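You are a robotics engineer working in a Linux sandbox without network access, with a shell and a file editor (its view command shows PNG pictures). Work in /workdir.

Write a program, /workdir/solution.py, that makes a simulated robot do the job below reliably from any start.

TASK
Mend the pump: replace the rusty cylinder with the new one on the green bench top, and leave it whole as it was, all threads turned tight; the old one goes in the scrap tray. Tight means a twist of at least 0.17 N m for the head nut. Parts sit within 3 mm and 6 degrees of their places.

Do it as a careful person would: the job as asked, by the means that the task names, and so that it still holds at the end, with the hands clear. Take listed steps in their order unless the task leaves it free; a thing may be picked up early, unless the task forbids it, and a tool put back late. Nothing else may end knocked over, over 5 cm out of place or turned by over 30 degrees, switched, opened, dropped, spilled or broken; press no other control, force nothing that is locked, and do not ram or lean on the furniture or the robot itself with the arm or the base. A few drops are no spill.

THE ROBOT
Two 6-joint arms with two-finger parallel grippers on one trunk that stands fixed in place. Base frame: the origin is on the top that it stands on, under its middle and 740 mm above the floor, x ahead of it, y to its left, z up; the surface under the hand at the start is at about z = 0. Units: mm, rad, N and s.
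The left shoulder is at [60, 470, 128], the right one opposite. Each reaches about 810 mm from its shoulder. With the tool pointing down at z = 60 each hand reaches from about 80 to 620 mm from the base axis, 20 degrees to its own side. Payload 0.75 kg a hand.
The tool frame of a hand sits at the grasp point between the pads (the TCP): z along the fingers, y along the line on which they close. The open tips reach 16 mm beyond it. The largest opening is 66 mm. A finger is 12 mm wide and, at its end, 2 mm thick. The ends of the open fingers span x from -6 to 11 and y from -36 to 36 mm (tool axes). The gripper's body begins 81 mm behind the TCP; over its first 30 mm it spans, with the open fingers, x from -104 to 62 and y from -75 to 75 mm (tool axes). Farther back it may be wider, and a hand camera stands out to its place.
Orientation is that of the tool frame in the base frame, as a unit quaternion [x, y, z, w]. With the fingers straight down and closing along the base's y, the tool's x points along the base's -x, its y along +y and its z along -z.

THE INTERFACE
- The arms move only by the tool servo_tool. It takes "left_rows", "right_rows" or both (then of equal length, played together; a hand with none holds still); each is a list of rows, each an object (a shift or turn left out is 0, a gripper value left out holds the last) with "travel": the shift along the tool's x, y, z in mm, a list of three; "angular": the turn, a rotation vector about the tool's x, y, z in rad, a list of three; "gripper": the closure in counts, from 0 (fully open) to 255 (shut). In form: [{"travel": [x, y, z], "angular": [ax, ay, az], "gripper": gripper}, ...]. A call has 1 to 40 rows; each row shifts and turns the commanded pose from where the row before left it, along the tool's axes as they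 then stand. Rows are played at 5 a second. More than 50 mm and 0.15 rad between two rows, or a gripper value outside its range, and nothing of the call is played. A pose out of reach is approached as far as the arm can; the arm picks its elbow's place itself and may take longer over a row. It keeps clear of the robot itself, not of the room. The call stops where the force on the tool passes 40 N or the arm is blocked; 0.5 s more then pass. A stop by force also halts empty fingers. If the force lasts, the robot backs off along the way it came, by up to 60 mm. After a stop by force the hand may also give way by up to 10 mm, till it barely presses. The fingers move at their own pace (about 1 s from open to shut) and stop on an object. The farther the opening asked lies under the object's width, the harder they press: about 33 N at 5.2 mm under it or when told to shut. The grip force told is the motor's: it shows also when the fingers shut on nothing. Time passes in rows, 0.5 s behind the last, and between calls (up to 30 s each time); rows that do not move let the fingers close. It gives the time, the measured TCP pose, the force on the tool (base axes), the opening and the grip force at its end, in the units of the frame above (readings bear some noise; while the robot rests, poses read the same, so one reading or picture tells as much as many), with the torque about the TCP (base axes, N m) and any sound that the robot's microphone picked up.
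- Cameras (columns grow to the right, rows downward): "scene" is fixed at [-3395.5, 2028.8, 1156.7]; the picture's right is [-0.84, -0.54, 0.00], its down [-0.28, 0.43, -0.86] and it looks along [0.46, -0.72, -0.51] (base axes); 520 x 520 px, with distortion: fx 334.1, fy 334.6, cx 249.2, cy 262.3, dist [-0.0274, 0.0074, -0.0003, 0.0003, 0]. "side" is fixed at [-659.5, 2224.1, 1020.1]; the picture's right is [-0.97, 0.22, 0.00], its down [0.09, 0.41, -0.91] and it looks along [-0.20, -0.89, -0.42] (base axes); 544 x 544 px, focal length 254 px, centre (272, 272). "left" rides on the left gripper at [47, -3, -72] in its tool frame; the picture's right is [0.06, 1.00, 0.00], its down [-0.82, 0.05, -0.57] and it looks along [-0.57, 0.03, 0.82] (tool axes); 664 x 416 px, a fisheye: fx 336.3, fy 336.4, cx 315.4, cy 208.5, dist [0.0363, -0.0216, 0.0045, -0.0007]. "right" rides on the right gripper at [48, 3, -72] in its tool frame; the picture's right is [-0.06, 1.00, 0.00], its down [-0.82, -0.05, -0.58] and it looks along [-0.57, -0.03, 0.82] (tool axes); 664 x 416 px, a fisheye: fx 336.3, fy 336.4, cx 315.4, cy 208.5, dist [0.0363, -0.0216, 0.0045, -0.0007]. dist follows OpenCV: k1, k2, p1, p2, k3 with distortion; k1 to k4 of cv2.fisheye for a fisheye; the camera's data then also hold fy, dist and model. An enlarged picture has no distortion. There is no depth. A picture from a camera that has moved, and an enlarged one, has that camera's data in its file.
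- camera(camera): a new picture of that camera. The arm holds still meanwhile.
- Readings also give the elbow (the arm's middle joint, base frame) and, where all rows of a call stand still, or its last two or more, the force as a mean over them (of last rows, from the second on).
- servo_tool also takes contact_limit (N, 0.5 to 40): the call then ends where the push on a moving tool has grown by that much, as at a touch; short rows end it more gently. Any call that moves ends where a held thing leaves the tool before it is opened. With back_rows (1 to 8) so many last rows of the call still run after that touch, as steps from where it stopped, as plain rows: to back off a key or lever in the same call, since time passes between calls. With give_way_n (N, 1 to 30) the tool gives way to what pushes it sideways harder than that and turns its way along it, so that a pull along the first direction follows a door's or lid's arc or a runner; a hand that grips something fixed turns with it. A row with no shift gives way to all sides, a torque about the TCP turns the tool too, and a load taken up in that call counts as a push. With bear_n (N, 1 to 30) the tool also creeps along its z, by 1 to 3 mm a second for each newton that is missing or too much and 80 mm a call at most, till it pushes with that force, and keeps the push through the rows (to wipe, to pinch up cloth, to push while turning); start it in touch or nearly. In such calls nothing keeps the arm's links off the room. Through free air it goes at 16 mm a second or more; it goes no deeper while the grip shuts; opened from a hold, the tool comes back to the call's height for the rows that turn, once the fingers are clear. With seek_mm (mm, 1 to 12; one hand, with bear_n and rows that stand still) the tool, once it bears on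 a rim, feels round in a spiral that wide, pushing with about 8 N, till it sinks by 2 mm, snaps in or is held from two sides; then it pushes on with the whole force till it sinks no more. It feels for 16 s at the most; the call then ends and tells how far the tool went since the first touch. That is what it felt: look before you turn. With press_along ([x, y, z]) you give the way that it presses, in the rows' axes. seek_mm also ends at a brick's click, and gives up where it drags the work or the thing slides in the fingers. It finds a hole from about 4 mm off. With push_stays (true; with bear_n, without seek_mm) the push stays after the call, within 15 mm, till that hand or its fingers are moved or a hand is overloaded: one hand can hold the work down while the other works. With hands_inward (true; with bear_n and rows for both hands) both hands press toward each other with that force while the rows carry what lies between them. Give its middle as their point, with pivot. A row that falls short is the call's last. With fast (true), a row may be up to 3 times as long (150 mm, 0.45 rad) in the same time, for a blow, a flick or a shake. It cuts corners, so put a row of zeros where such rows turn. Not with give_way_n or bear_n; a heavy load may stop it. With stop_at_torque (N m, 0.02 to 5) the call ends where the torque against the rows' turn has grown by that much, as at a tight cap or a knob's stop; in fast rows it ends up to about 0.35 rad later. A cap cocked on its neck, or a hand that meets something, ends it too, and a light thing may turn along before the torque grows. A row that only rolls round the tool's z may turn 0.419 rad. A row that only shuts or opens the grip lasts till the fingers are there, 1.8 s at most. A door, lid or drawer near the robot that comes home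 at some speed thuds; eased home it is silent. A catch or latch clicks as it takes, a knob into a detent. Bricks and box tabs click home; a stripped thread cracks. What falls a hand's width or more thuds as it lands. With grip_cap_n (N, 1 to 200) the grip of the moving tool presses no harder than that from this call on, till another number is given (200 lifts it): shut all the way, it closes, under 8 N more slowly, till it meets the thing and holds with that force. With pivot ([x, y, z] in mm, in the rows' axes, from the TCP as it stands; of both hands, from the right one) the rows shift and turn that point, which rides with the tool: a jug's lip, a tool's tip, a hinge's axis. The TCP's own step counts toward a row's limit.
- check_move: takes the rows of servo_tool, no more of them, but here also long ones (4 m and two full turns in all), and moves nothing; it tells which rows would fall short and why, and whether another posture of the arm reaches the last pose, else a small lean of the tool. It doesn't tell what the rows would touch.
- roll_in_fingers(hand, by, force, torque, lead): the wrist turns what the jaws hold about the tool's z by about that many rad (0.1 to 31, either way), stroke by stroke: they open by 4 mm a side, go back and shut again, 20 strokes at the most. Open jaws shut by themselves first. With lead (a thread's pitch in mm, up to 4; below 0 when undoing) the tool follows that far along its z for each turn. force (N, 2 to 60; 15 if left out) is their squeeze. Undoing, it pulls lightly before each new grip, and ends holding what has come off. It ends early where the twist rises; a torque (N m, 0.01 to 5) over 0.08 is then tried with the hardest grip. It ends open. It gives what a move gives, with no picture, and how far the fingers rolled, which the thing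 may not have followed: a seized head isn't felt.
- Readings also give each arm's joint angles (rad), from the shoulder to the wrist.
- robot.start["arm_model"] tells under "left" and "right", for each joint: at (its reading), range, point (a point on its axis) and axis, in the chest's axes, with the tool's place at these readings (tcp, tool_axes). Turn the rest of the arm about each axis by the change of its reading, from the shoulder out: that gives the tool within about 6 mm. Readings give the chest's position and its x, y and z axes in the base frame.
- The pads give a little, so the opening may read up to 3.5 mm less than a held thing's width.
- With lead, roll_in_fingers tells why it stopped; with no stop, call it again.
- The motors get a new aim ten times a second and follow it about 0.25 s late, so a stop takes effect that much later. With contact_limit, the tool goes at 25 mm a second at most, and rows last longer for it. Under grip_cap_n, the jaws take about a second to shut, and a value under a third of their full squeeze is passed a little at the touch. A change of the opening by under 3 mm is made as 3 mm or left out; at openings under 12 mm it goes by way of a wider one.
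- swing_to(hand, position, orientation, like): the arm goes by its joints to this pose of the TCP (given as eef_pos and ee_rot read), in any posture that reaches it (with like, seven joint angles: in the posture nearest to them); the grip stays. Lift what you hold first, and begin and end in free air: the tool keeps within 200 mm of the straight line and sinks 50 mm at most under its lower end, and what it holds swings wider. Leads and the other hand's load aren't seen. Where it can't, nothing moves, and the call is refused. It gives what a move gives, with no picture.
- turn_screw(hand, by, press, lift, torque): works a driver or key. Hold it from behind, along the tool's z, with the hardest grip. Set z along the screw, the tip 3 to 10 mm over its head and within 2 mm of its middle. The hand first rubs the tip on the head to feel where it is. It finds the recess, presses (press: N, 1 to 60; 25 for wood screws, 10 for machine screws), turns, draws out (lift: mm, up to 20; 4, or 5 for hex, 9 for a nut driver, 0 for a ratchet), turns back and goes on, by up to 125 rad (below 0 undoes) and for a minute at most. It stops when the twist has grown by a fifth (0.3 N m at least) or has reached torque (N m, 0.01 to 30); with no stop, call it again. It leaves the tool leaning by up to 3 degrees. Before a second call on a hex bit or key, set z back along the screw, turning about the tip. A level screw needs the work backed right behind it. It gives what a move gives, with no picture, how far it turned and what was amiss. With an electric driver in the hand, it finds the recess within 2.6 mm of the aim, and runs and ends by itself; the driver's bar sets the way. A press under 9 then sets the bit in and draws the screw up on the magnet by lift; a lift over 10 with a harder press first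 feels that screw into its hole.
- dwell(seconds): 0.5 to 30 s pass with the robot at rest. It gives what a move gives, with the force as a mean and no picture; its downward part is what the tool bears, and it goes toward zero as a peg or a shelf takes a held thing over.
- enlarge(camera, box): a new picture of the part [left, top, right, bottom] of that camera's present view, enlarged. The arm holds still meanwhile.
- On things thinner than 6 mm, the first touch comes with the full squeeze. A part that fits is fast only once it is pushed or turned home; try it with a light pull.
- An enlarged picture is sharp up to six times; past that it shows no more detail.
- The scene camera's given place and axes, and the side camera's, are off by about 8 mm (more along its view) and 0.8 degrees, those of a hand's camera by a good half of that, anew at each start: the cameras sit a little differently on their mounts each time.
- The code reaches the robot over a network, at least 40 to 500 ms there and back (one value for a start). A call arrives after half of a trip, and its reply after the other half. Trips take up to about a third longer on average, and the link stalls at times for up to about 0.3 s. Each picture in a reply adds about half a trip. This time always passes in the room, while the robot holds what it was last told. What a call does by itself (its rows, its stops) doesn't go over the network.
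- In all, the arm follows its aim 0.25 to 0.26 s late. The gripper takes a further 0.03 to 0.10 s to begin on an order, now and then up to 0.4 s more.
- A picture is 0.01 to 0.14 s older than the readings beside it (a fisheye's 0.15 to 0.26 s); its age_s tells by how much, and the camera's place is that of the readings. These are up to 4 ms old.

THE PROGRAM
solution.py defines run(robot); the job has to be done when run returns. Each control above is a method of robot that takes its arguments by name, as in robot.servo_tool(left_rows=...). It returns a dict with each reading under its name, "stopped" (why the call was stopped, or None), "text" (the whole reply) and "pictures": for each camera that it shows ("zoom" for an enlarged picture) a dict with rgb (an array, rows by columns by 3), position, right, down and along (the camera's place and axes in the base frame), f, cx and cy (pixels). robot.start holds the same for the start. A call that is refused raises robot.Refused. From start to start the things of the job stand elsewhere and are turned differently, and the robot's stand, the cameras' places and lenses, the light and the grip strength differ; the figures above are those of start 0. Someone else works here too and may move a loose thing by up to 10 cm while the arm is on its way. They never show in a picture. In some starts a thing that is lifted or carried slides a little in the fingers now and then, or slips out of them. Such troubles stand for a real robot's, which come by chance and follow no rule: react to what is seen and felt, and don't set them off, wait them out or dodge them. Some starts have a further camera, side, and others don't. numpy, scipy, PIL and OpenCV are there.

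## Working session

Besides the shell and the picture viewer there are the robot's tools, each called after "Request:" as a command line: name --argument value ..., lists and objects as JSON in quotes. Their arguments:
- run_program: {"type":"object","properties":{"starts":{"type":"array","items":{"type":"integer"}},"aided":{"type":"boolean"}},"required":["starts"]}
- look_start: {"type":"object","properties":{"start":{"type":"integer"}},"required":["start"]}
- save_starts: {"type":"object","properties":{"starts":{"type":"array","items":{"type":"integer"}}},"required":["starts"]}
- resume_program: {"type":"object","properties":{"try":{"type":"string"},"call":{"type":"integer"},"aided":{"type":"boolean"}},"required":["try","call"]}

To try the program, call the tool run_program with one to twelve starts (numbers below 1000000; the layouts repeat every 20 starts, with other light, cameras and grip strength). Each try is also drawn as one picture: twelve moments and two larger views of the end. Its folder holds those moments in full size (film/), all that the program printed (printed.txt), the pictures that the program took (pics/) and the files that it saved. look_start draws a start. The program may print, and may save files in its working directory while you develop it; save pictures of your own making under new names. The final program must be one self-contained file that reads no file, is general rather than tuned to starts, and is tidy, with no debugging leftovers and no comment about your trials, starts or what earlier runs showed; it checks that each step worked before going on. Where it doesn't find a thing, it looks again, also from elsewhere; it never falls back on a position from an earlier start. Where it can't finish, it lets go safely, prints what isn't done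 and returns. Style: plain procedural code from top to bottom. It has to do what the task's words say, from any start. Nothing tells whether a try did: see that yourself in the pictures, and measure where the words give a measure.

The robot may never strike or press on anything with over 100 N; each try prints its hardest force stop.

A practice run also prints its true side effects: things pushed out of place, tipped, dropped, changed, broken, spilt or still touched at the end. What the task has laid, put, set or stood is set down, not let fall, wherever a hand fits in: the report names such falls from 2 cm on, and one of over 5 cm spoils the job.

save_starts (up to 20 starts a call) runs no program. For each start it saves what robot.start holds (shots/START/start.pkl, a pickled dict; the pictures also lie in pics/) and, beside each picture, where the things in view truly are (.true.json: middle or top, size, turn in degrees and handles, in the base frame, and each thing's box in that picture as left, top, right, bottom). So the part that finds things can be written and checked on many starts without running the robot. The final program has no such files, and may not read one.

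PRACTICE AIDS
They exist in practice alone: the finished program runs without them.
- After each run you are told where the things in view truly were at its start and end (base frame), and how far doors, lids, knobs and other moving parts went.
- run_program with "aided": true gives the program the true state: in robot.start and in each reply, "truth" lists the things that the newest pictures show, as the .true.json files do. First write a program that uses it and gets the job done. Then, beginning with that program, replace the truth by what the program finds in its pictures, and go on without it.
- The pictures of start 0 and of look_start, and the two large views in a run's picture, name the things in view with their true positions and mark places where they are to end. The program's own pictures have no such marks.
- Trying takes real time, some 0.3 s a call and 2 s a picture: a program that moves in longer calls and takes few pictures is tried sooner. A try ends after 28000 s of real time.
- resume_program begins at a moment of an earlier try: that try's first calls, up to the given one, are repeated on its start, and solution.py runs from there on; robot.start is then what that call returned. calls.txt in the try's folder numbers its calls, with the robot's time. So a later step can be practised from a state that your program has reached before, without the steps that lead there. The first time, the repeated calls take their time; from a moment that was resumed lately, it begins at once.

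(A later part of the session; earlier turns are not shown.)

Request:
run_program --starts '[812,813,814,815,816,817,818,819,820,821,822,823]'

```text
start 812: the program ran to its end; ended at 1066 s after 561 calls; force stops 0; side effects: none; picture: runs/088_start812/film.png
truly, at the start (base frame, mm): cylinder middle [128.0, -305.0, 25.0], turned -133.0 degrees; head cover middle [175.0, 125.0, 176.0], turned -90.0 degrees; cylinder middle [175.0, -65.0, 125.0], turned -90.0 degrees; valve plate middle [175.0, -65.0, 154.0], turned -90.0 degrees; head gasket middle [175.0, -65.0, 160.0], turned -90.0 degrees; head cover middle [175.0, -65.0, 175.0], turned -90.0 degrees; copper pipe middle [175.0, 30.0, 203.0], turned -90.0 degrees; head nut middle [136.0, 125.0, 194.0], turned -90.0 degrees; head nut middle [214.0, 125.0, 194.0], turned -90.0 degrees; head nut middle [136.0, -65.0, 194.0], turned -90.0 degrees; head nut middle [214.0, -65.0, 194.0], turned -90.0 degrees; pump scrap top [307.0, 260.0, 4.0], turned -106.0 degrees; scrap tray middle [307.0, 260.0, 13.0], turned -106.0 degrees; leaflet middle [371.0, -169.0, 133.0], turned -87.0 degrees
truly, at the end (base frame, mm): cylinder middle [175.0, 125.0, 125.0], turned -54.0 degrees; valve plate middle [175.0, 124.0, 154.0], turned -90.0 degrees; head gasket middle [175.0, 124.0, 160.0], turned -90.0 degrees; head cover middle [175.0, 124.0, 175.0], turned -90.0 degrees; cylinder middle [175.0, -65.0, 125.0], turned -90.0 degrees; valve plate middle [175.0, -65.0, 154.0], turned -90.0 degrees; head gasket middle [175.0, -65.0, 160.0], turned -90.0 degrees; head cover middle [175.0, -65.0, 175.0], turned -90.0 degrees; copper pipe middle [176.0, 30.0, 203.0], turned -90.0 degrees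; head nut middle [136.0, 125.0, 194.0], turned 43.0 degrees; head nut middle [214.0, 125.0, 194.0], turned 33.0 degrees; head nut middle [136.0, -65.0, 194.0], turned -90.0 degrees; head nut middle [214.0, -65.0, 194.0], turned -90.0 degrees; rusty cylinder middle [307.0, 259.0, 29.0], turned -90.0 degrees; pump scrap top [307.0, 260.0, 4.0], turned -106.0 degrees; leaflet middle [371.0, -169.0, 133.0], turned -87.0 degrees
The pump is mended.

start 813: the program ran to its end; ended at 1667 s after 733 calls; force stops 0; side effects: none; picture: runs/088_start813/film.png
truly, at the start (base frame, mm): cylinder middle [54.0, -264.0, 25.0], turned -119.0 degrees; valve plate middle [175.0, 25.0, 154.0], turned -90.0 degrees; head gasket middle [175.0, 25.0, 160.0], turned -90.0 degrees; head cover middle [175.0, 25.0, 176.0], turned -90.0 degrees; cylinder middle [175.0, -165.0, 125.0], turned -90.0 degrees; valve plate middle [175.0, -165.0, 154.0], turned -90.0 degrees; head gasket middle [175.0, -165.0, 160.0], turned -90.0 degrees; head cover middle [175.0, -165.0, 175.0], turned -90.0 degrees; copper pipe middle [175.0, -70.0, 203.0], turned -90.0 degrees; head nut middle [214.0, 25.0, 194.0], turned -90.0 degrees; head nut middle [136.0, -165.0, 194.0], turned -90.0 degrees; head nut middle [214.0, -165.0, 194.0], turned -90.0 degrees; rusty cylinder middle [175.0, 25.0, 125.0], turned -90.0 degrees; pump scrap top [135.0, 202.0, 4.0], turned -121.0 degrees; leaflet middle [375.0, -423.0, 133.0], turned -91.0 degrees; chip shield middle [200.0, 640.0, 29.0], turned 0.0 degrees
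truly, at the end (base frame, mm): cylinder middle [174.0, 24.0, 125.0], turned -133.0 degrees; valve plate middle [175.0, 25.0, 154.0], turned -90.0 degrees; head gasket middle [175.0, 26.0, 160.0], turned -90.0 degrees; head cover middle [175.0, 26.0, 175.0], turned -90.0 degrees; cylinder middle [175.0, -165.0, 125.0], turned -90.0 degrees; valve plate middle [175.0, -165.0, 154.0], turned -90.0 degrees; head gasket middle [175.0, -165.0, 160.0], turned -90.0 degrees; head cover middle [175.0, -165.0, 175.0], turned -90.0 degrees; copper pipe middle [175.0, -69.0, 203.0], turned -90.0 degrees; head nut middle [136.0, 25.0, 194.0], turned -15.0 degrees; head nut middle [214.0, 25.0, 194.0], turned -18.0 degrees; head nut middle [136.0, -165.0, 194.0], turned -90.0 degrees; head nut middle [214.0, -165.0, 194.0], turned -90.0 degrees; rusty cylinder middle [136.0, 202.0, 29.0], turned -86.0 degrees; pump scrap top [135.0, 202.0, 4.0], turned -121.0 degrees; leaflet middle [375.0, -423.0, 133.0], turned -91.0 degrees
Setback: the plate slipped out of the fingers.
Setback: the cylinder slipped out of the fingers.
The pump is mended.

start 814: the program ran to its end; ended at 1141 s after 543 calls; force stops 0; side effects: none; picture: runs/088_start814/film.png
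truly, at the start (base frame, mm): cylinder middle [70.0, -255.0, 25.0], turned 145.0 degrees; head gasket middle [125.0, 125.0, 160.0], turned -90.0 degrees; head cover middle [125.0, 125.0, 176.0], turned -90.0 degrees; cylinder middle [125.0, -65.0, 125.0], turned -90.0 degrees; valve plate middle [125.0, -65.0, 154.0], turned -90.0 degrees; head gasket middle [125.0, -65.0, 160.0], turned -90.0 degrees; head cover middle [125.0, -65.0, 175.0], turned -90.0 degrees; copper pipe middle [125.0, 30.0, 203.0], turned -90.0 degrees; head nut middle [86.0, 125.0, 194.0], turned -90.0 degrees; head nut middle [164.0, 125.0, 194.0], turned -90.0 degrees; head nut middle [86.0, -65.0, 194.0], turned -90.0 degrees; head nut middle [164.0, -65.0, 194.0], turned -90.0 degrees; rusty cylinder middle [125.0, 125.0, 125.0], turned -90.0 degrees; pump scrap top [283.0, 216.0, 4.0], turned -81.0 degrees; scrap tray middle [283.0, 216.0, 13.0], turned -81.0 degrees; leaflet middle [330.0, -208.0, 133.0], turned -94.0 degrees
truly, at the end (base frame, mm): cylinder middle [124.0, 125.0, 125.0], turned 180.0 degrees; valve plate middle [125.0, 124.0, 154.0], turned -90.0 degrees; head gasket middle [124.0, 125.0, 160.0], turned -90.0 degrees; head cover middle [125.0, 125.0, 175.0], turned -90.0 degrees; cylinder middle [125.0, -65.0, 125.0], turned -90.0 degrees; valve plate middle [125.0, -65.0, 154.0], turned -90.0 degrees; head gasket middle [125.0, -65.0, 160.0], turned -90.0 degrees; head cover middle [125.0, -65.0, 175.0], turned -90.0 degrees; copper pipe middle [126.0, 30.0, 203.0], turned -90.0 degrees; head nut middle [86.0, 125.0, 194.0], turned -17.0 degrees; head nut middle [164.0, 125.0, 194.0], turned -2.0 degrees; head nut middle [86.0, -65.0, 194.0], turned -90.0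 degrees; head nut middle [164.0, -65.0, 194.0], turned -90.0 degrees; rusty cylinder middle [286.0, 216.0, 29.0], turned -90.0 degrees; pump scrap top [283.0, 216.0, 4.0], turned -81.0 degrees; leaflet middle [330.0, -208.0, 133.0], turned -94.0 degrees
The pump is mended.

start 815: the program ran to its end; ended at 1116 s after 554 calls; force stops 0; side effects: none; picture: runs/088_start815/film.png
truly, at the start (base frame, mm): cylinder middle [119.0, -272.0, 25.0], turned -68.0 degrees; valve plate middle [125.0, 75.0, 154.0], turned -90.0 degrees; head gasket middle [125.0, 75.0, 160.0], turned -90.0 degrees; head cover middle [125.0, 75.0, 176.0], turned -90.0 degrees; cylinder middle [125.0, -115.0, 125.0], turned -90.0 degrees; valve plate middle [125.0, -115.0, 154.0], turned -90.0 degrees; head gasket middle [125.0, -115.0, 160.0], turned -90.0 degrees; head cover middle [125.0, -115.0, 175.0], turned -90.0 degrees; copper pipe middle [125.0, -20.0, 203.0], turned -90.0 degrees; head nut middle [86.0, 75.0, 194.0], turned -90.0 degrees; head nut middle [164.0, 75.0, 194.0], turned -90.0 degrees; head nut middle [86.0, -115.0, 194.0], turned -90.0 degrees; head nut middle [164.0, -115.0, 194.0], turned -90.0 degrees; rusty cylinder middle [125.0, 75.0, 125.0], turned -90.0 degrees; pump scrap top [167.0, 274.0, 4.0], turned -60.0 degrees; leaflet middle [317.0, -307.0, 133.0], turned -94.0 degrees
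truly, at the end (base frame, mm): cylinder middle [125.0, 76.0, 125.0], turned -93.0 degrees; valve plate middle [124.0, 75.0, 154.0], turned -90.0 degrees; head gasket middle [125.0, 75.0, 160.0], turned -90.0 degrees; head cover middle [125.0, 75.0, 175.0], turned -90.0 degrees; cylinder middle [125.0, -115.0, 125.0], turned -90.0 degrees; valve plate middle [125.0, -115.0, 154.0], turned -90.0 degrees; head gasket middle [125.0, -115.0, 160.0], turned -90.0 degrees; head cover middle [125.0, -115.0, 175.0], turned -90.0 degrees; copper pipe middle [125.0, -19.0, 203.0], turned -90.0 degrees; head nut middle [86.0, 75.0, 194.0], turned -31.0 degrees; head nut middle [164.0, 75.0, 194.0], turned 51.0 degrees; head nut middle [86.0, -115.0, 194.0], turned -90.0 degrees; head nut middle [164.0, -115.0, 194.0], turned -90.0 degrees; rusty cylinder middle [168.0, 275.0, 29.0], turned -95.0 degrees; pump scrap top [167.0, 274.0, 4.0], turned -60.0 degrees; leaflet middle [317.0, -307.0, 133.0], turned -94.0 degrees
The pump is mended.

start 816: the program ran to its end; ended at 1166 s after 583 calls; force stops 0; side effects: none; picture: runs/088_start816/film.png
truly, at the start (base frame, mm): cylinder middle [297.0, 107.0, 25.0], turned 119.0 degrees; valve plate middle [175.0, 25.0, 154.0], turned -90.0 degrees; head gasket middle [175.0, 25.0, 160.0], turned -90.0 degrees; head cover middle [175.0, 25.0, 176.0], turned -90.0 degrees; cylinder middle [175.0, -165.0, 125.0], turned -90.0 degrees; valve plate middle [175.0, -165.0, 154.0], turned -90.0 degrees; head gasket middle [175.0, -165.0, 160.0], turned -90.0 degrees; head cover middle [175.0, -165.0, 175.0], turned -90.0 degrees; copper pipe middle [175.0, -70.0, 203.0], turned -90.0 degrees; head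 nut middle [136.0, 25.0, 194.0], turned -90.0 degrees; head nut middle [214.0, 25.0, 194.0], turned -90.0 degrees; head nut middle [136.0, -165.0, 194.0], turned -90.0 degrees; head nut middle [214.0, -165.0, 194.0], turned -90.0 degrees; rusty cylinder middle [175.0, 25.0, 125.0], turned -90.0 degrees; pump scrap top [179.0, 213.0, 4.0], turned -82.0 degrees; scrap tray middle [179.0, 213.0, 13.0], turned -82.0 degrees
truly, at the end (base frame, mm): cylinder middle [174.0, 25.0, 125.0], turned 149.0 degrees; valve plate middle [176.0, 25.0, 154.0], turned -90.0 degrees; head gasket middle [176.0, 24.0, 160.0], turned -90.0 degrees; head cover middle [176.0, 24.0, 175.0], turned -90.0 degrees; cylinder middle [175.0, -165.0, 125.0], turned -90.0 degrees; valve plate middle [175.0, -165.0, 154.0], turned -90.0 degrees; head gasket middle [175.0, -165.0, 160.0], turned -90.0 degrees; head cover middle [175.0, -165.0, 175.0], turned -90.0 degrees; copper pipe middle [175.0, -70.0, 203.0], turned -90.0 degrees; head nut middle [136.0, 25.0, 194.0], turned -49.0 degrees; head nut middle [214.0, 25.0, 194.0], turned 114.0 degrees; head nut middle [136.0, -165.0, 194.0], turned -90.0 degrees; head nut middle [214.0, -165.0, 194.0], turned -90.0 degrees; rusty cylinder middle [181.0, 214.0, 29.0], turned -90.0 degrees; pump scrap top [179.0, 213.0, 4.0], turned -82.0 degrees; leaflet middle [381.0, -348.0, 133.0], turned -93.0 degrees
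Setback: the plate slipped out of the fingers.
The pump is mended.

start 817: the program ran to its end; ended at 1269 s after 659 calls; force stops 0; side effects: none; picture: runs/088_start817/film.png
truly, at the start (base frame, mm): cylinder middle [296.0, 55.0, 25.0], turned -42.0 degrees; valve plate middle [175.0, 125.0, 154.0], turned -90.0 degrees; head gasket middle [175.0, 125.0, 160.0], turned -90.0 degrees; head cover middle [175.0, 125.0, 176.0], turned -90.0 degrees; cylinder middle [175.0, -65.0, 125.0], turned -90.0 degrees; valve plate middle [175.0, -65.0, 154.0], turned -90.0 degrees; head gasket middle [175.0, -65.0, 160.0], turned -90.0 degrees; head cover middle [175.0, -65.0, 175.0], turned -90.0 degrees; copper pipe middle [175.0, 30.0, 203.0], turned -90.0 degrees; head nut middle [136.0, 125.0, 194.0], turned -90.0 degrees; head nut middle [214.0, 125.0, 194.0], turned -90.0 degrees; rusty cylinder middle [175.0, 125.0, 125.0], turned -90.0 degrees; pump scrap top [244.0, 294.0, 4.0], turned -100.0 degrees; scrap tray middle [244.0, 294.0, 13.0], turned -100.0 degrees; leaflet middle [355.0, -233.0, 133.0], turned -90.0 degrees
truly, at the end (base frame, mm): cylinder middle [175.0, 124.0, 125.0], turned -10.0 degrees; valve plate middle [176.0, 124.0, 154.0], turned -90.0 degrees; head gasket middle [175.0, 124.0, 160.0], turned -90.0 degrees; head cover middle [175.0, 124.0, 175.0], turned -90.0 degrees; cylinder middle [175.0, -65.0, 125.0], turned -90.0 degrees; valve plate middle [175.0, -65.0, 154.0], turned -90.0 degrees; head gasket middle [175.0, -65.0, 160.0], turned -90.0 degrees; head cover middle [175.0, -65.0, 175.0], turned -90.0 degrees; copper pipe middle [175.0, 29.0, 203.0], turned -90.0 degrees; head nut middle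 [136.0, 125.0, 194.0], turned 3.0 degrees; head nut middle [214.0, 125.0, 194.0], turned 33.0 degrees; head nut middle [136.0, -65.0, 194.0], turned -90.0 degrees; head nut middle [214.0, -65.0, 194.0], turned -90.0 degrees; rusty cylinder middle [247.0, 297.0, 29.0], turned -62.0 degrees; pump scrap top [249.0, 313.0, 4.0], turned -99.0 degrees; leaflet middle [355.0, -233.0, 133.0], turned -90.0 degrees
Setback: the gasket slipped out of the fingers.
The pump is mended.

start 818: the program ran to its end; ended at 1074 s after 552 calls; force stops 0; side effects: none; picture: runs/088_start818/film.png
truly, at the start (base frame, mm): cylinder middle [57.0, -299.0, 25.0], turned 177.0 degrees; valve plate middle [175.0, 25.0, 154.0], turned -90.0 degrees; head gasket middle [175.0, 25.0, 160.0], turned -90.0 degrees; head cover middle [175.0, 25.0, 176.0], turned -90.0 degrees; cylinder middle [175.0, -165.0, 125.0], turned -90.0 degrees; valve plate middle [175.0, -165.0, 154.0], turned -90.0 degrees; head gasket middle [175.0, -165.0, 160.0], turned -90.0 degrees; head cover middle [175.0, -165.0, 175.0], turned -90.0 degrees; copper pipe middle [175.0, -70.0, 203.0], turned -90.0 degrees; head nut middle [136.0, 25.0, 194.0], turned -90.0 degrees; head nut middle [214.0, 25.0, 194.0], turned -90.0 degrees; head nut middle [136.0, -165.0, 194.0], turned -90.0 degrees; head nut middle [214.0, -165.0, 194.0], turned -90.0 degrees; rusty cylinder middle [175.0, 25.0, 125.0], turned -90.0 degrees; pump scrap top [227.0, 213.0, 4.0], turned -64.0 degrees; leaflet middle [352.0, -308.0, 133.0], turned -93.0 degrees
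truly, at the end (base frame, mm): cylinder middle [176.0, 25.0, 125.0], turned 132.0 degrees; valve plate middle [175.0, 24.0, 154.0], turned -90.0 degrees; head gasket middle [175.0, 24.0, 160.0], turned -90.0 degrees; head cover middle [175.0, 24.0, 175.0], turned -90.0 degrees; cylinder middle [175.0, -165.0, 125.0], turned -90.0 degrees; valve plate middle [175.0, -165.0, 154.0], turned -90.0 degrees; head gasket middle [175.0, -165.0, 160.0], turned -90.0 degrees; head cover middle [175.0, -165.0, 175.0], turned -90.0 degrees; copper pipe middle [174.0, -70.0, 203.0], turned -90.0 degrees; head nut middle [136.0, 25.0, 194.0], turned -47.0 degrees; head nut middle [214.0, 25.0, 194.0], turned 65.0 degrees; head nut middle [136.0, -165.0, 194.0], turned -90.0 degrees; head nut middle [214.0, -165.0, 194.0], turned -90.0 degrees; rusty cylinder middle [226.0, 213.0, 29.0], turned -90.0 degrees; pump scrap top [227.0, 213.0, 4.0], turned -64.0 degrees; leaflet middle [352.0, -308.0, 133.0], turned -93.0 degrees
The pump is mended.

start 819: the program ran to its end; ended at 1275 s after 630 calls; force stops 0; side effects: none; picture: runs/088_start819/film.png
truly, at the start (base frame, mm): cylinder middle [87.0, -299.0, 25.0], turned 36.0 degrees; valve plate middle [175.0, 125.0, 154.0], turned -90.0 degrees; head gasket middle [175.0, 125.0, 160.0], turned -90.0 degrees; head cover middle [175.0, 125.0, 176.0], turned -90.0 degrees; cylinder middle [175.0, -65.0, 125.0], turned -90.0 degrees; valve plate middle [175.0, -65.0, 154.0], turned -90.0 degrees; head gasket middle [175.0, -65.0, 160.0], turned -90.0 degrees; head cover middle [175.0, -65.0, 175.0], turned -90.0 degrees; copper pipe middle [175.0, 30.0, 203.0], turned -90.0 degrees; head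 nut middle [136.0, 125.0, 194.0], turned -90.0 degrees; head nut middle [214.0, 125.0, 194.0], turned -90.0 degrees; head nut middle [214.0, -65.0, 194.0], turned -90.0 degrees; rusty cylinder middle [175.0, 125.0, 125.0], turned -90.0 degrees; pump scrap top [295.0, 299.0, 4.0], turned -58.0 degrees; leaflet middle [356.0, -256.0, 133.0], turned -91.0 degrees; scrap tray middle [295.0, 299.0, 13.0], turned -58.0 degrees
truly, at the end (base frame, mm): cylinder middle [176.0, 125.0, 125.0], turned 115.0 degrees; valve plate middle [175.0, 125.0, 154.0], turned -90.0 degrees; head gasket middle [175.0, 124.0, 160.0], turned -90.0 degrees; head cover middle [175.0, 124.0, 175.0], turned -90.0 degrees; cylinder middle [175.0, -65.0, 125.0], turned -90.0 degrees; valve plate middle [175.0, -65.0, 154.0], turned -90.0 degrees; head gasket middle [175.0, -65.0, 160.0], turned -90.0 degrees; head cover middle [175.0, -65.0, 175.0], turned -90.0 degrees; copper pipe middle [174.0, 30.0, 203.0], turned -90.0 degrees; head nut middle [136.0, 125.0, 194.0], turned -35.0 degrees; head nut middle [214.0, 125.0, 194.0], turned 123.0 degrees; head nut middle [136.0, -65.0, 194.0], turned -90.0 degrees; head nut middle [214.0, -65.0, 194.0], turned -90.0 degrees; rusty cylinder middle [295.0, 299.0, 29.0], turned -90.0 degrees; pump scrap top [295.0, 299.0, 4.0], turned -58.0 degrees; leaflet middle [356.0, -256.0, 133.0], turned -91.0 degrees
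Setback: the gasket slipped out of the fingers.
Setback: the nut slipped out of the fingers.
The pump is mended.

start 820: the program ran to its end; ended at 1215 s after 640 calls; force stops 0; side effects: none; picture: runs/088_start820/film.png
truly, at the start (base frame, mm): cylinder middle [357.0, 84.0, 25.0], turned -99.0 degrees; valve plate middle [175.0, 75.0, 154.0], turned -90.0 degrees; head gasket middle [175.0, 75.0, 160.0], turned -90.0 degrees; head cover middle [175.0, 75.0, 176.0], turned -90.0 degrees; cylinder middle [175.0, -115.0, 125.0], turned -90.0 degrees; valve plate middle [175.0, -115.0, 154.0], turned -90.0 degrees; head gasket middle [175.0, -115.0, 160.0], turned -90.0 degrees; head cover middle [175.0, -115.0, 175.0], turned -90.0 degrees; copper pipe middle [175.0, -20.0, 203.0], turned -90.0 degrees; head nut middle [136.0, 75.0, 194.0], turned -90.0 degrees; head nut middle [214.0, 75.0, 194.0], turned -90.0 degrees; head nut middle [214.0, -115.0, 194.0], turned -90.0 degrees; rusty cylinder middle [175.0, 75.0, 125.0], turned -90.0 degrees; pump scrap top [317.0, 217.0, 4.0], turned -122.0 degrees; scrap tray middle [317.0, 217.0, 13.0], turned -122.0 degrees; leaflet middle [387.0, -242.0, 133.0], turned -88.0 degrees
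truly, at the end (base frame, mm): cylinder middle [175.0, 75.0, 125.0], turned -54.0 degrees; valve plate middle [174.0, 75.0, 154.0], turned -90.0 degrees; head gasket middle [175.0, 74.0, 160.0], turned -90.0 degrees; head cover middle [175.0, 74.0, 175.0], turned -90.0 degrees; cylinder middle [175.0, -115.0, 125.0], turned -90.0 degrees; valve plate middle [175.0, -115.0, 154.0], turned -90.0 degrees; head gasket middle [175.0, -115.0, 160.0], turned -90.0 degrees; head cover middle [175.0, -115.0, 175.0], turned -90.0 degrees; copper pipe middle [175.0, -21.0, 203.0], turned -90.0 degrees; head nut middle [136.0, 75.0, 194.0], turned -109.0 degrees; head nut middle [136.0, -115.0, 194.0], turned -90.0 degrees; head nut middle [214.0, -115.0, 194.0], turned -90.0 degrees; rusty cylinder middle [319.0, 215.0, 29.0], turned -90.0 degrees; pump scrap top [317.0, 217.0, 4.0], turned -122.0 degrees; leaflet middle [387.0, -242.0, 133.0], turned -88.0 degrees; scrap tray middle [317.0, 217.0, 13.0], turned -122.0 degrees
Setback: the nut slipped out of the fingers.
The pump is mended.

start 821: the program ran to its end; ended at 1021 s after 548 calls; force stops 0; side effects: none; picture: runs/088_start821/film.png
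truly, at the start (base frame, mm): cylinder middle [179.0, -219.0, 25.0], turned 48.0 degrees; valve plate middle [125.0, 125.0, 154.0], turned -90.0 degrees; head gasket middle [125.0, 125.0, 160.0], turned -90.0 degrees; head cover middle [125.0, 125.0, 176.0], turned -90.0 degrees; cylinder middle [125.0, -65.0, 125.0], turned -90.0 degrees; head cover middle [125.0, -65.0, 175.0], turned -90.0 degrees; head nut middle [164.0, 125.0, 194.0], turned -90.0 degrees; rusty cylinder middle [125.0, 125.0, 125.0], turned -90.0 degrees; pump scrap top [213.0, 317.0, 4.0], turned -95.0 degrees; leaflet middle [339.0, -265.0, 133.0], turned -90.0 degrees; scrap tray middle [213.0, 317.0, 13.0], turned -95.0 degrees
truly, at the end (base frame, mm): cylinder middle [125.0, 124.0, 125.0], turned 37.0 degrees; valve plate middle [125.0, 125.0, 154.0], turned -90.0 degrees; head gasket middle [125.0, 125.0, 160.0], turned -90.0 degrees; head cover middle [125.0, 125.0, 175.0], turned -90.0 degrees; cylinder middle [125.0, -65.0, 125.0], turned -90.0 degrees; valve plate middle [125.0, -65.0, 154.0], turned -90.0 degrees; head gasket middle [125.0, -65.0, 160.0], turned -90.0 degrees; head cover middle [125.0, -65.0, 175.0], turned -90.0 degrees; copper pipe middle [125.0, 30.0, 203.0], turned -90.0 degrees; head nut middle [86.0, 125.0, 194.0], turned -32.0 degrees; head nut middle [164.0, 125.0, 194.0], turned 21.0 degrees; head nut middle [86.0, -65.0, 194.0], turned -90.0 degrees; head nut middle [164.0, -65.0, 194.0], turned -90.0 degrees; rusty cylinder middle [212.0, 317.0, 29.0], turned -90.0 degrees; pump scrap top [213.0, 317.0, 4.0], turned -95.0 degrees; leaflet middle [339.0, -265.0, 133.0], turned -90.0 degrees
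The pump is mended.

start 822: the program ran to its end; ended at 1015 s after 553 calls; force stops 0; side effects: none; picture: runs/088_start822/film.png
truly, at the start (base frame, mm): cylinder middle [114.0, -326.0, 25.0], turned -97.0 degrees; valve plate middle [175.0, 25.0, 154.0], turned -90.0 degrees; head gasket middle [175.0, 25.0, 160.0], turned -90.0 degrees; head cover middle [175.0, 25.0, 176.0], turned -90.0 degrees; cylinder middle [175.0, -165.0, 125.0], turned -90.0 degrees; head gasket middle [175.0, -165.0, 160.0], turned -90.0 degrees; head cover middle [175.0, -165.0, 175.0], turned -90.0 degrees; copper pipe middle [175.0, -70.0, 203.0], turned -90.0 degrees; head nut middle [136.0, 25.0, 194.0], turned -90.0 degrees; head nut middle [214.0, 25.0, 194.0], turned -90.0 degrees; head nut middle [136.0, -165.0, 194.0], turned -90.0 degrees; head nut middle [214.0, -165.0, 194.0], turned -90.0 degrees; rusty cylinder middle [175.0, 25.0, 125.0], turned -90.0 degrees; pump scrap top [139.0, 223.0, 4.0], turned -111.0 degrees; leaflet middle [369.0, -326.0, 133.0], turned -96.0 degrees; chip shield middle [200.0, 640.0, 29.0], turned 0.0 degrees
truly, at the end (base frame, mm): cylinder middle [175.0, 25.0, 125.0], turned 173.0 degrees; valve plate middle [174.0, 25.0, 154.0], turned -90.0 degrees; head gasket middle [175.0, 25.0, 160.0], turned -90.0 degrees; head cover middle [175.0, 25.0, 175.0], turned -90.0 degrees; cylinder middle [175.0, -165.0, 125.0], turned -90.0 degrees; valve plate middle [175.0, -165.0, 154.0], turned -90.0 degrees; head gasket middle [175.0, -165.0, 160.0], turned -90.0 degrees; head cover middle [175.0, -165.0, 175.0], turned -90.0 degrees; copper pipe middle [175.0, -70.0, 203.0], turned -90.0 degrees; head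 nut middle [136.0, 25.0, 194.0], turned -31.0 degrees; head nut middle [214.0, 25.0, 194.0], turned 47.0 degrees; head nut middle [136.0, -165.0, 194.0], turned -90.0 degrees; head nut middle [214.0, -165.0, 194.0], turned -90.0 degrees; rusty cylinder middle [138.0, 222.0, 29.0], turned -90.0 degrees; pump scrap top [139.0, 223.0, 4.0], turned -111.0 degrees; leaflet middle [369.0, -326.0, 133.0], turned -96.0 degrees
The pump is mended.

start 823: the program ran to its end; ended at 1181 s after 654 calls; force stops 0; side effects: none; picture: runs/088_start823/film.png
truly, at the start (base frame, mm): cylinder middle [186.0, -297.0, 25.0], turned -50.0 degrees; valve plate middle [125.0, 75.0, 154.0], turned -90.0 degrees; head gasket middle [125.0, 75.0, 160.0], turned -90.0 degrees; head cover middle [125.0, 75.0, 176.0], turned -90.0 degrees; cylinder middle [125.0, -115.0, 125.0], turned -90.0 degrees; valve plate middle [125.0, -115.0, 154.0], turned -90.0 degrees; head gasket middle [125.0, -115.0, 160.0], turned -90.0 degrees; head cover middle [125.0, -115.0, 175.0], turned -90.0 degrees; copper pipe middle [125.0, -20.0, 203.0], turned -90.0 degrees; head nut middle [164.0, -115.0, 194.0], turned -90.0 degrees; rusty cylinder middle [125.0, 75.0, 125.0], turned -90.0 degrees; pump scrap top [46.0, 237.0, 4.0], turned -54.0 degrees; leaflet middle [342.0, -219.0, 133.0], turned -91.0 degrees; chip shield middle [150.0, 690.0, 29.0], turned 0.0 degrees; collet block middle [150.0, 740.0, 9.0], turned -90.0 degrees
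truly, at the end (base frame, mm): cylinder middle [126.0, 75.0, 125.0], turned -1.0 degrees; valve plate middle [125.0, 74.0, 154.0], turned -90.0 degrees; head gasket middle [125.0, 76.0, 160.0], turned -90.0 degrees; head cover middle [125.0, 76.0, 175.0], turned -90.0 degrees; cylinder middle [125.0, -115.0, 125.0], turned -90.0 degrees; valve plate middle [125.0, -115.0, 154.0], turned -90.0 degrees; head gasket middle [125.0, -115.0, 160.0], turned -90.0 degrees; head cover middle [125.0, -115.0, 175.0], turned -90.0 degrees; copper pipe middle [125.0, -19.0, 203.0], turned -90.0 degrees; head nut middle [86.0, 75.0, 194.0], turned -64.0 degrees; head nut middle [164.0, 75.0, 194.0], turned 82.0 degrees; head nut middle [86.0, -115.0, 194.0], turned -90.0 degrees; head nut middle [164.0, -115.0, 194.0], turned -90.0 degrees; rusty cylinder middle [45.0, 238.0, 29.0], turned -45.0 degrees; pump scrap top [46.0, 237.0, 4.0], turned -54.0 degrees; leaflet middle [342.0, -219.0, 133.0], turned -91.0 degrees
Setback: a nut does not stand on its stud.
The pump is mended.
```

```bash
cd /workdir; cat > /tmp/sheet.py <<'E'
import sys,glob
from PIL import Image, ImageDraw
def pics(s):
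    return sorted(glob.glob(f'/workdir/runs/088_start{s}/pics/*.png'),key=lambda p:int(p.split('/')[-1].split('_')[0]))
def sheet(ps,name,cols,w):
    h=w*416//664; W=Image.new('RGB',(w*cols,h*((len(ps)+cols-1)//cols)))
    for i,p in enumerate(ps):
        m=Image.open(p).convert('RGB').resize((w,h)); ImageDraw.Draw(m).text((3,h-12),p.split('/')[-3][-3:]+' '+p.split('/')[-1][:-4],fill=(255,255,0)); W.paste(m,(w*(i%cols),h*(i//cols)))
    W.save('/workdir/v/'+name)
E
python3 - <<'E'
import sys; sys.path.insert(0,'/tmp')
from sheet import *
for s in range(812,824): print(s,len(pics(s)))
sheet([p for s in range(812,824) for p in pics(s)[-1:]],'ends.png',3,498)
sheet(pics(820)[-4:],'e820.png',2,664)
E
```

```text
812 118
813 159
814 115
815 118
816 126
817 144
818 115
819 136
820 134
821 118
822 115
823 140
```

View /workdir/v/e820.png

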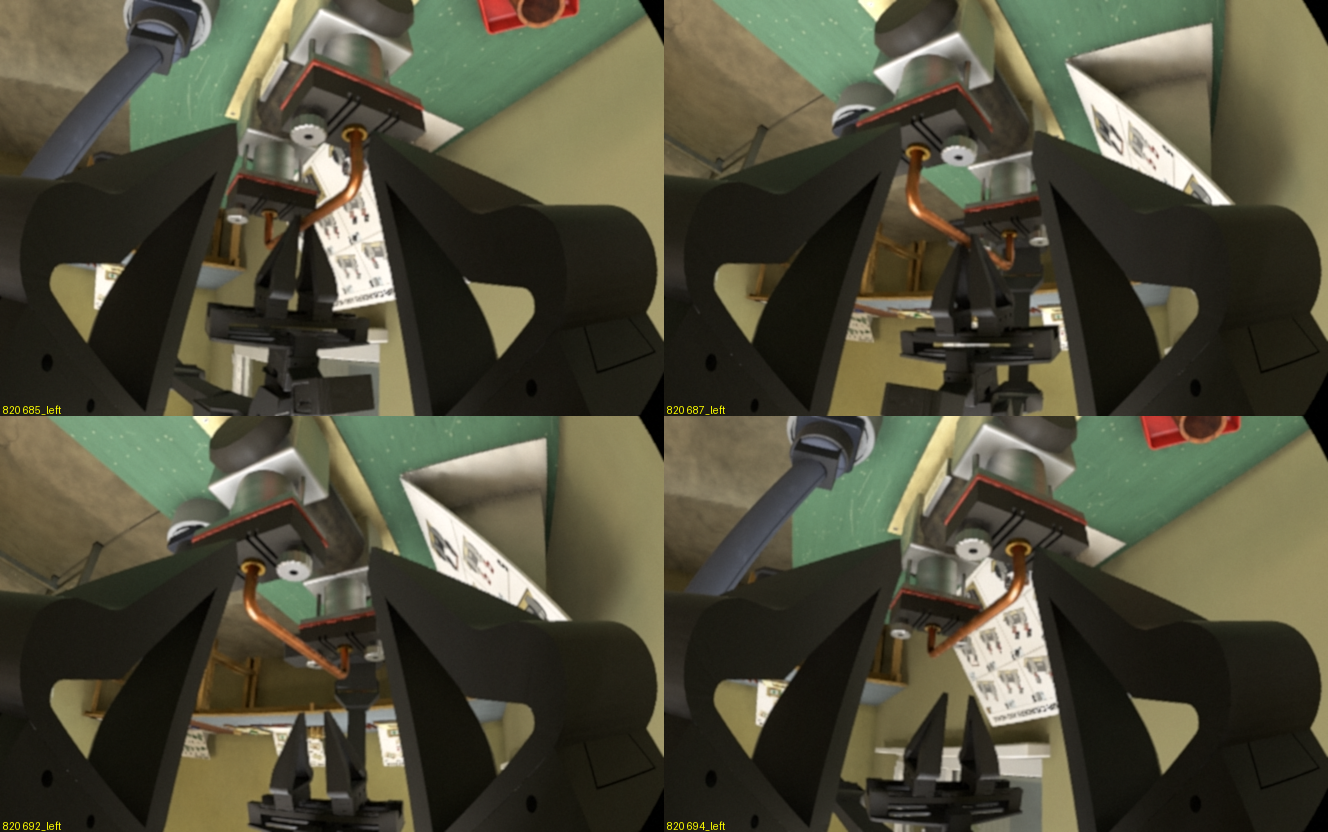

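```bash
cd /workdir; python3 - <<'E'
import sys,json,numpy as np; sys.path.insert(0,'/tmp')
from sheet import *
sheet(pics(813)[-64:-34],'a.png',5,300)
sheet(pics(816)[-64:-34],'b.png',5,300)
E
```

```text
(no output)
```

View /workdir/v/a.png

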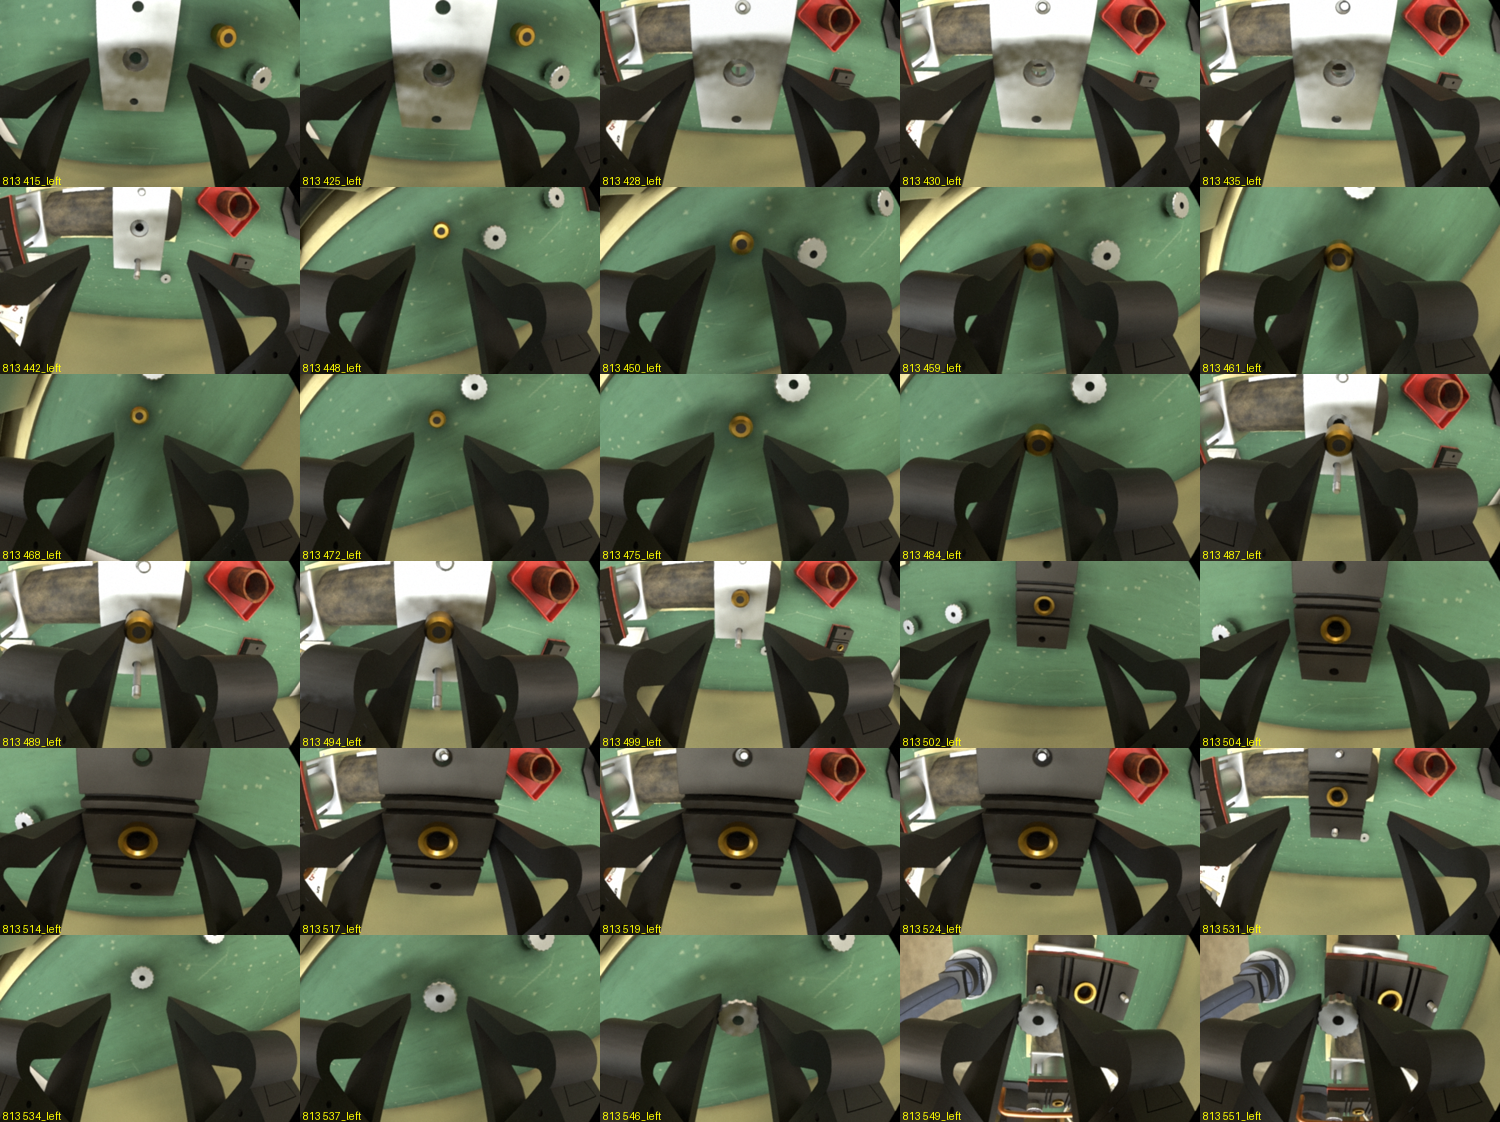

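View /workdir/v/b.png

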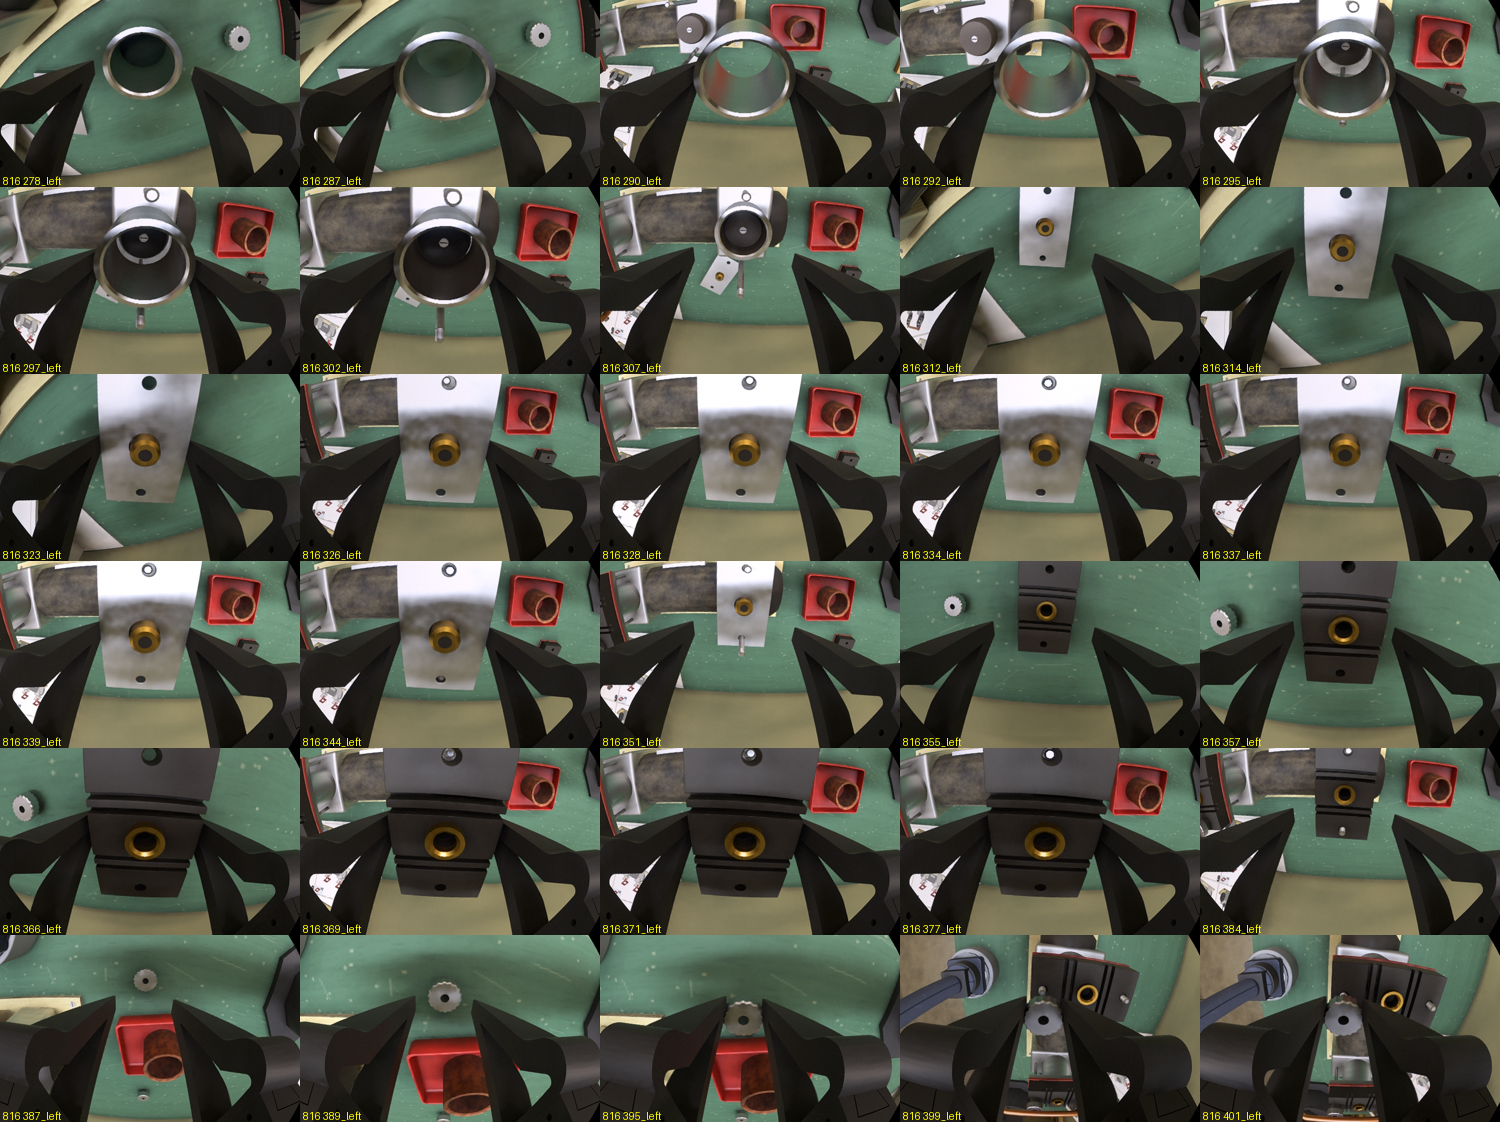

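```bash
cd /workdir; python3 - <<'E'
import sys,json,numpy as np; sys.path.insert(0,'/tmp')
from sheet import *
p=pics(817); print(len(p))
sheet(p[-84:-54],'a.png',5,300)
sheet(pics(823)[-58:-28],'b.png',5,300)
E
```

```text
144
```

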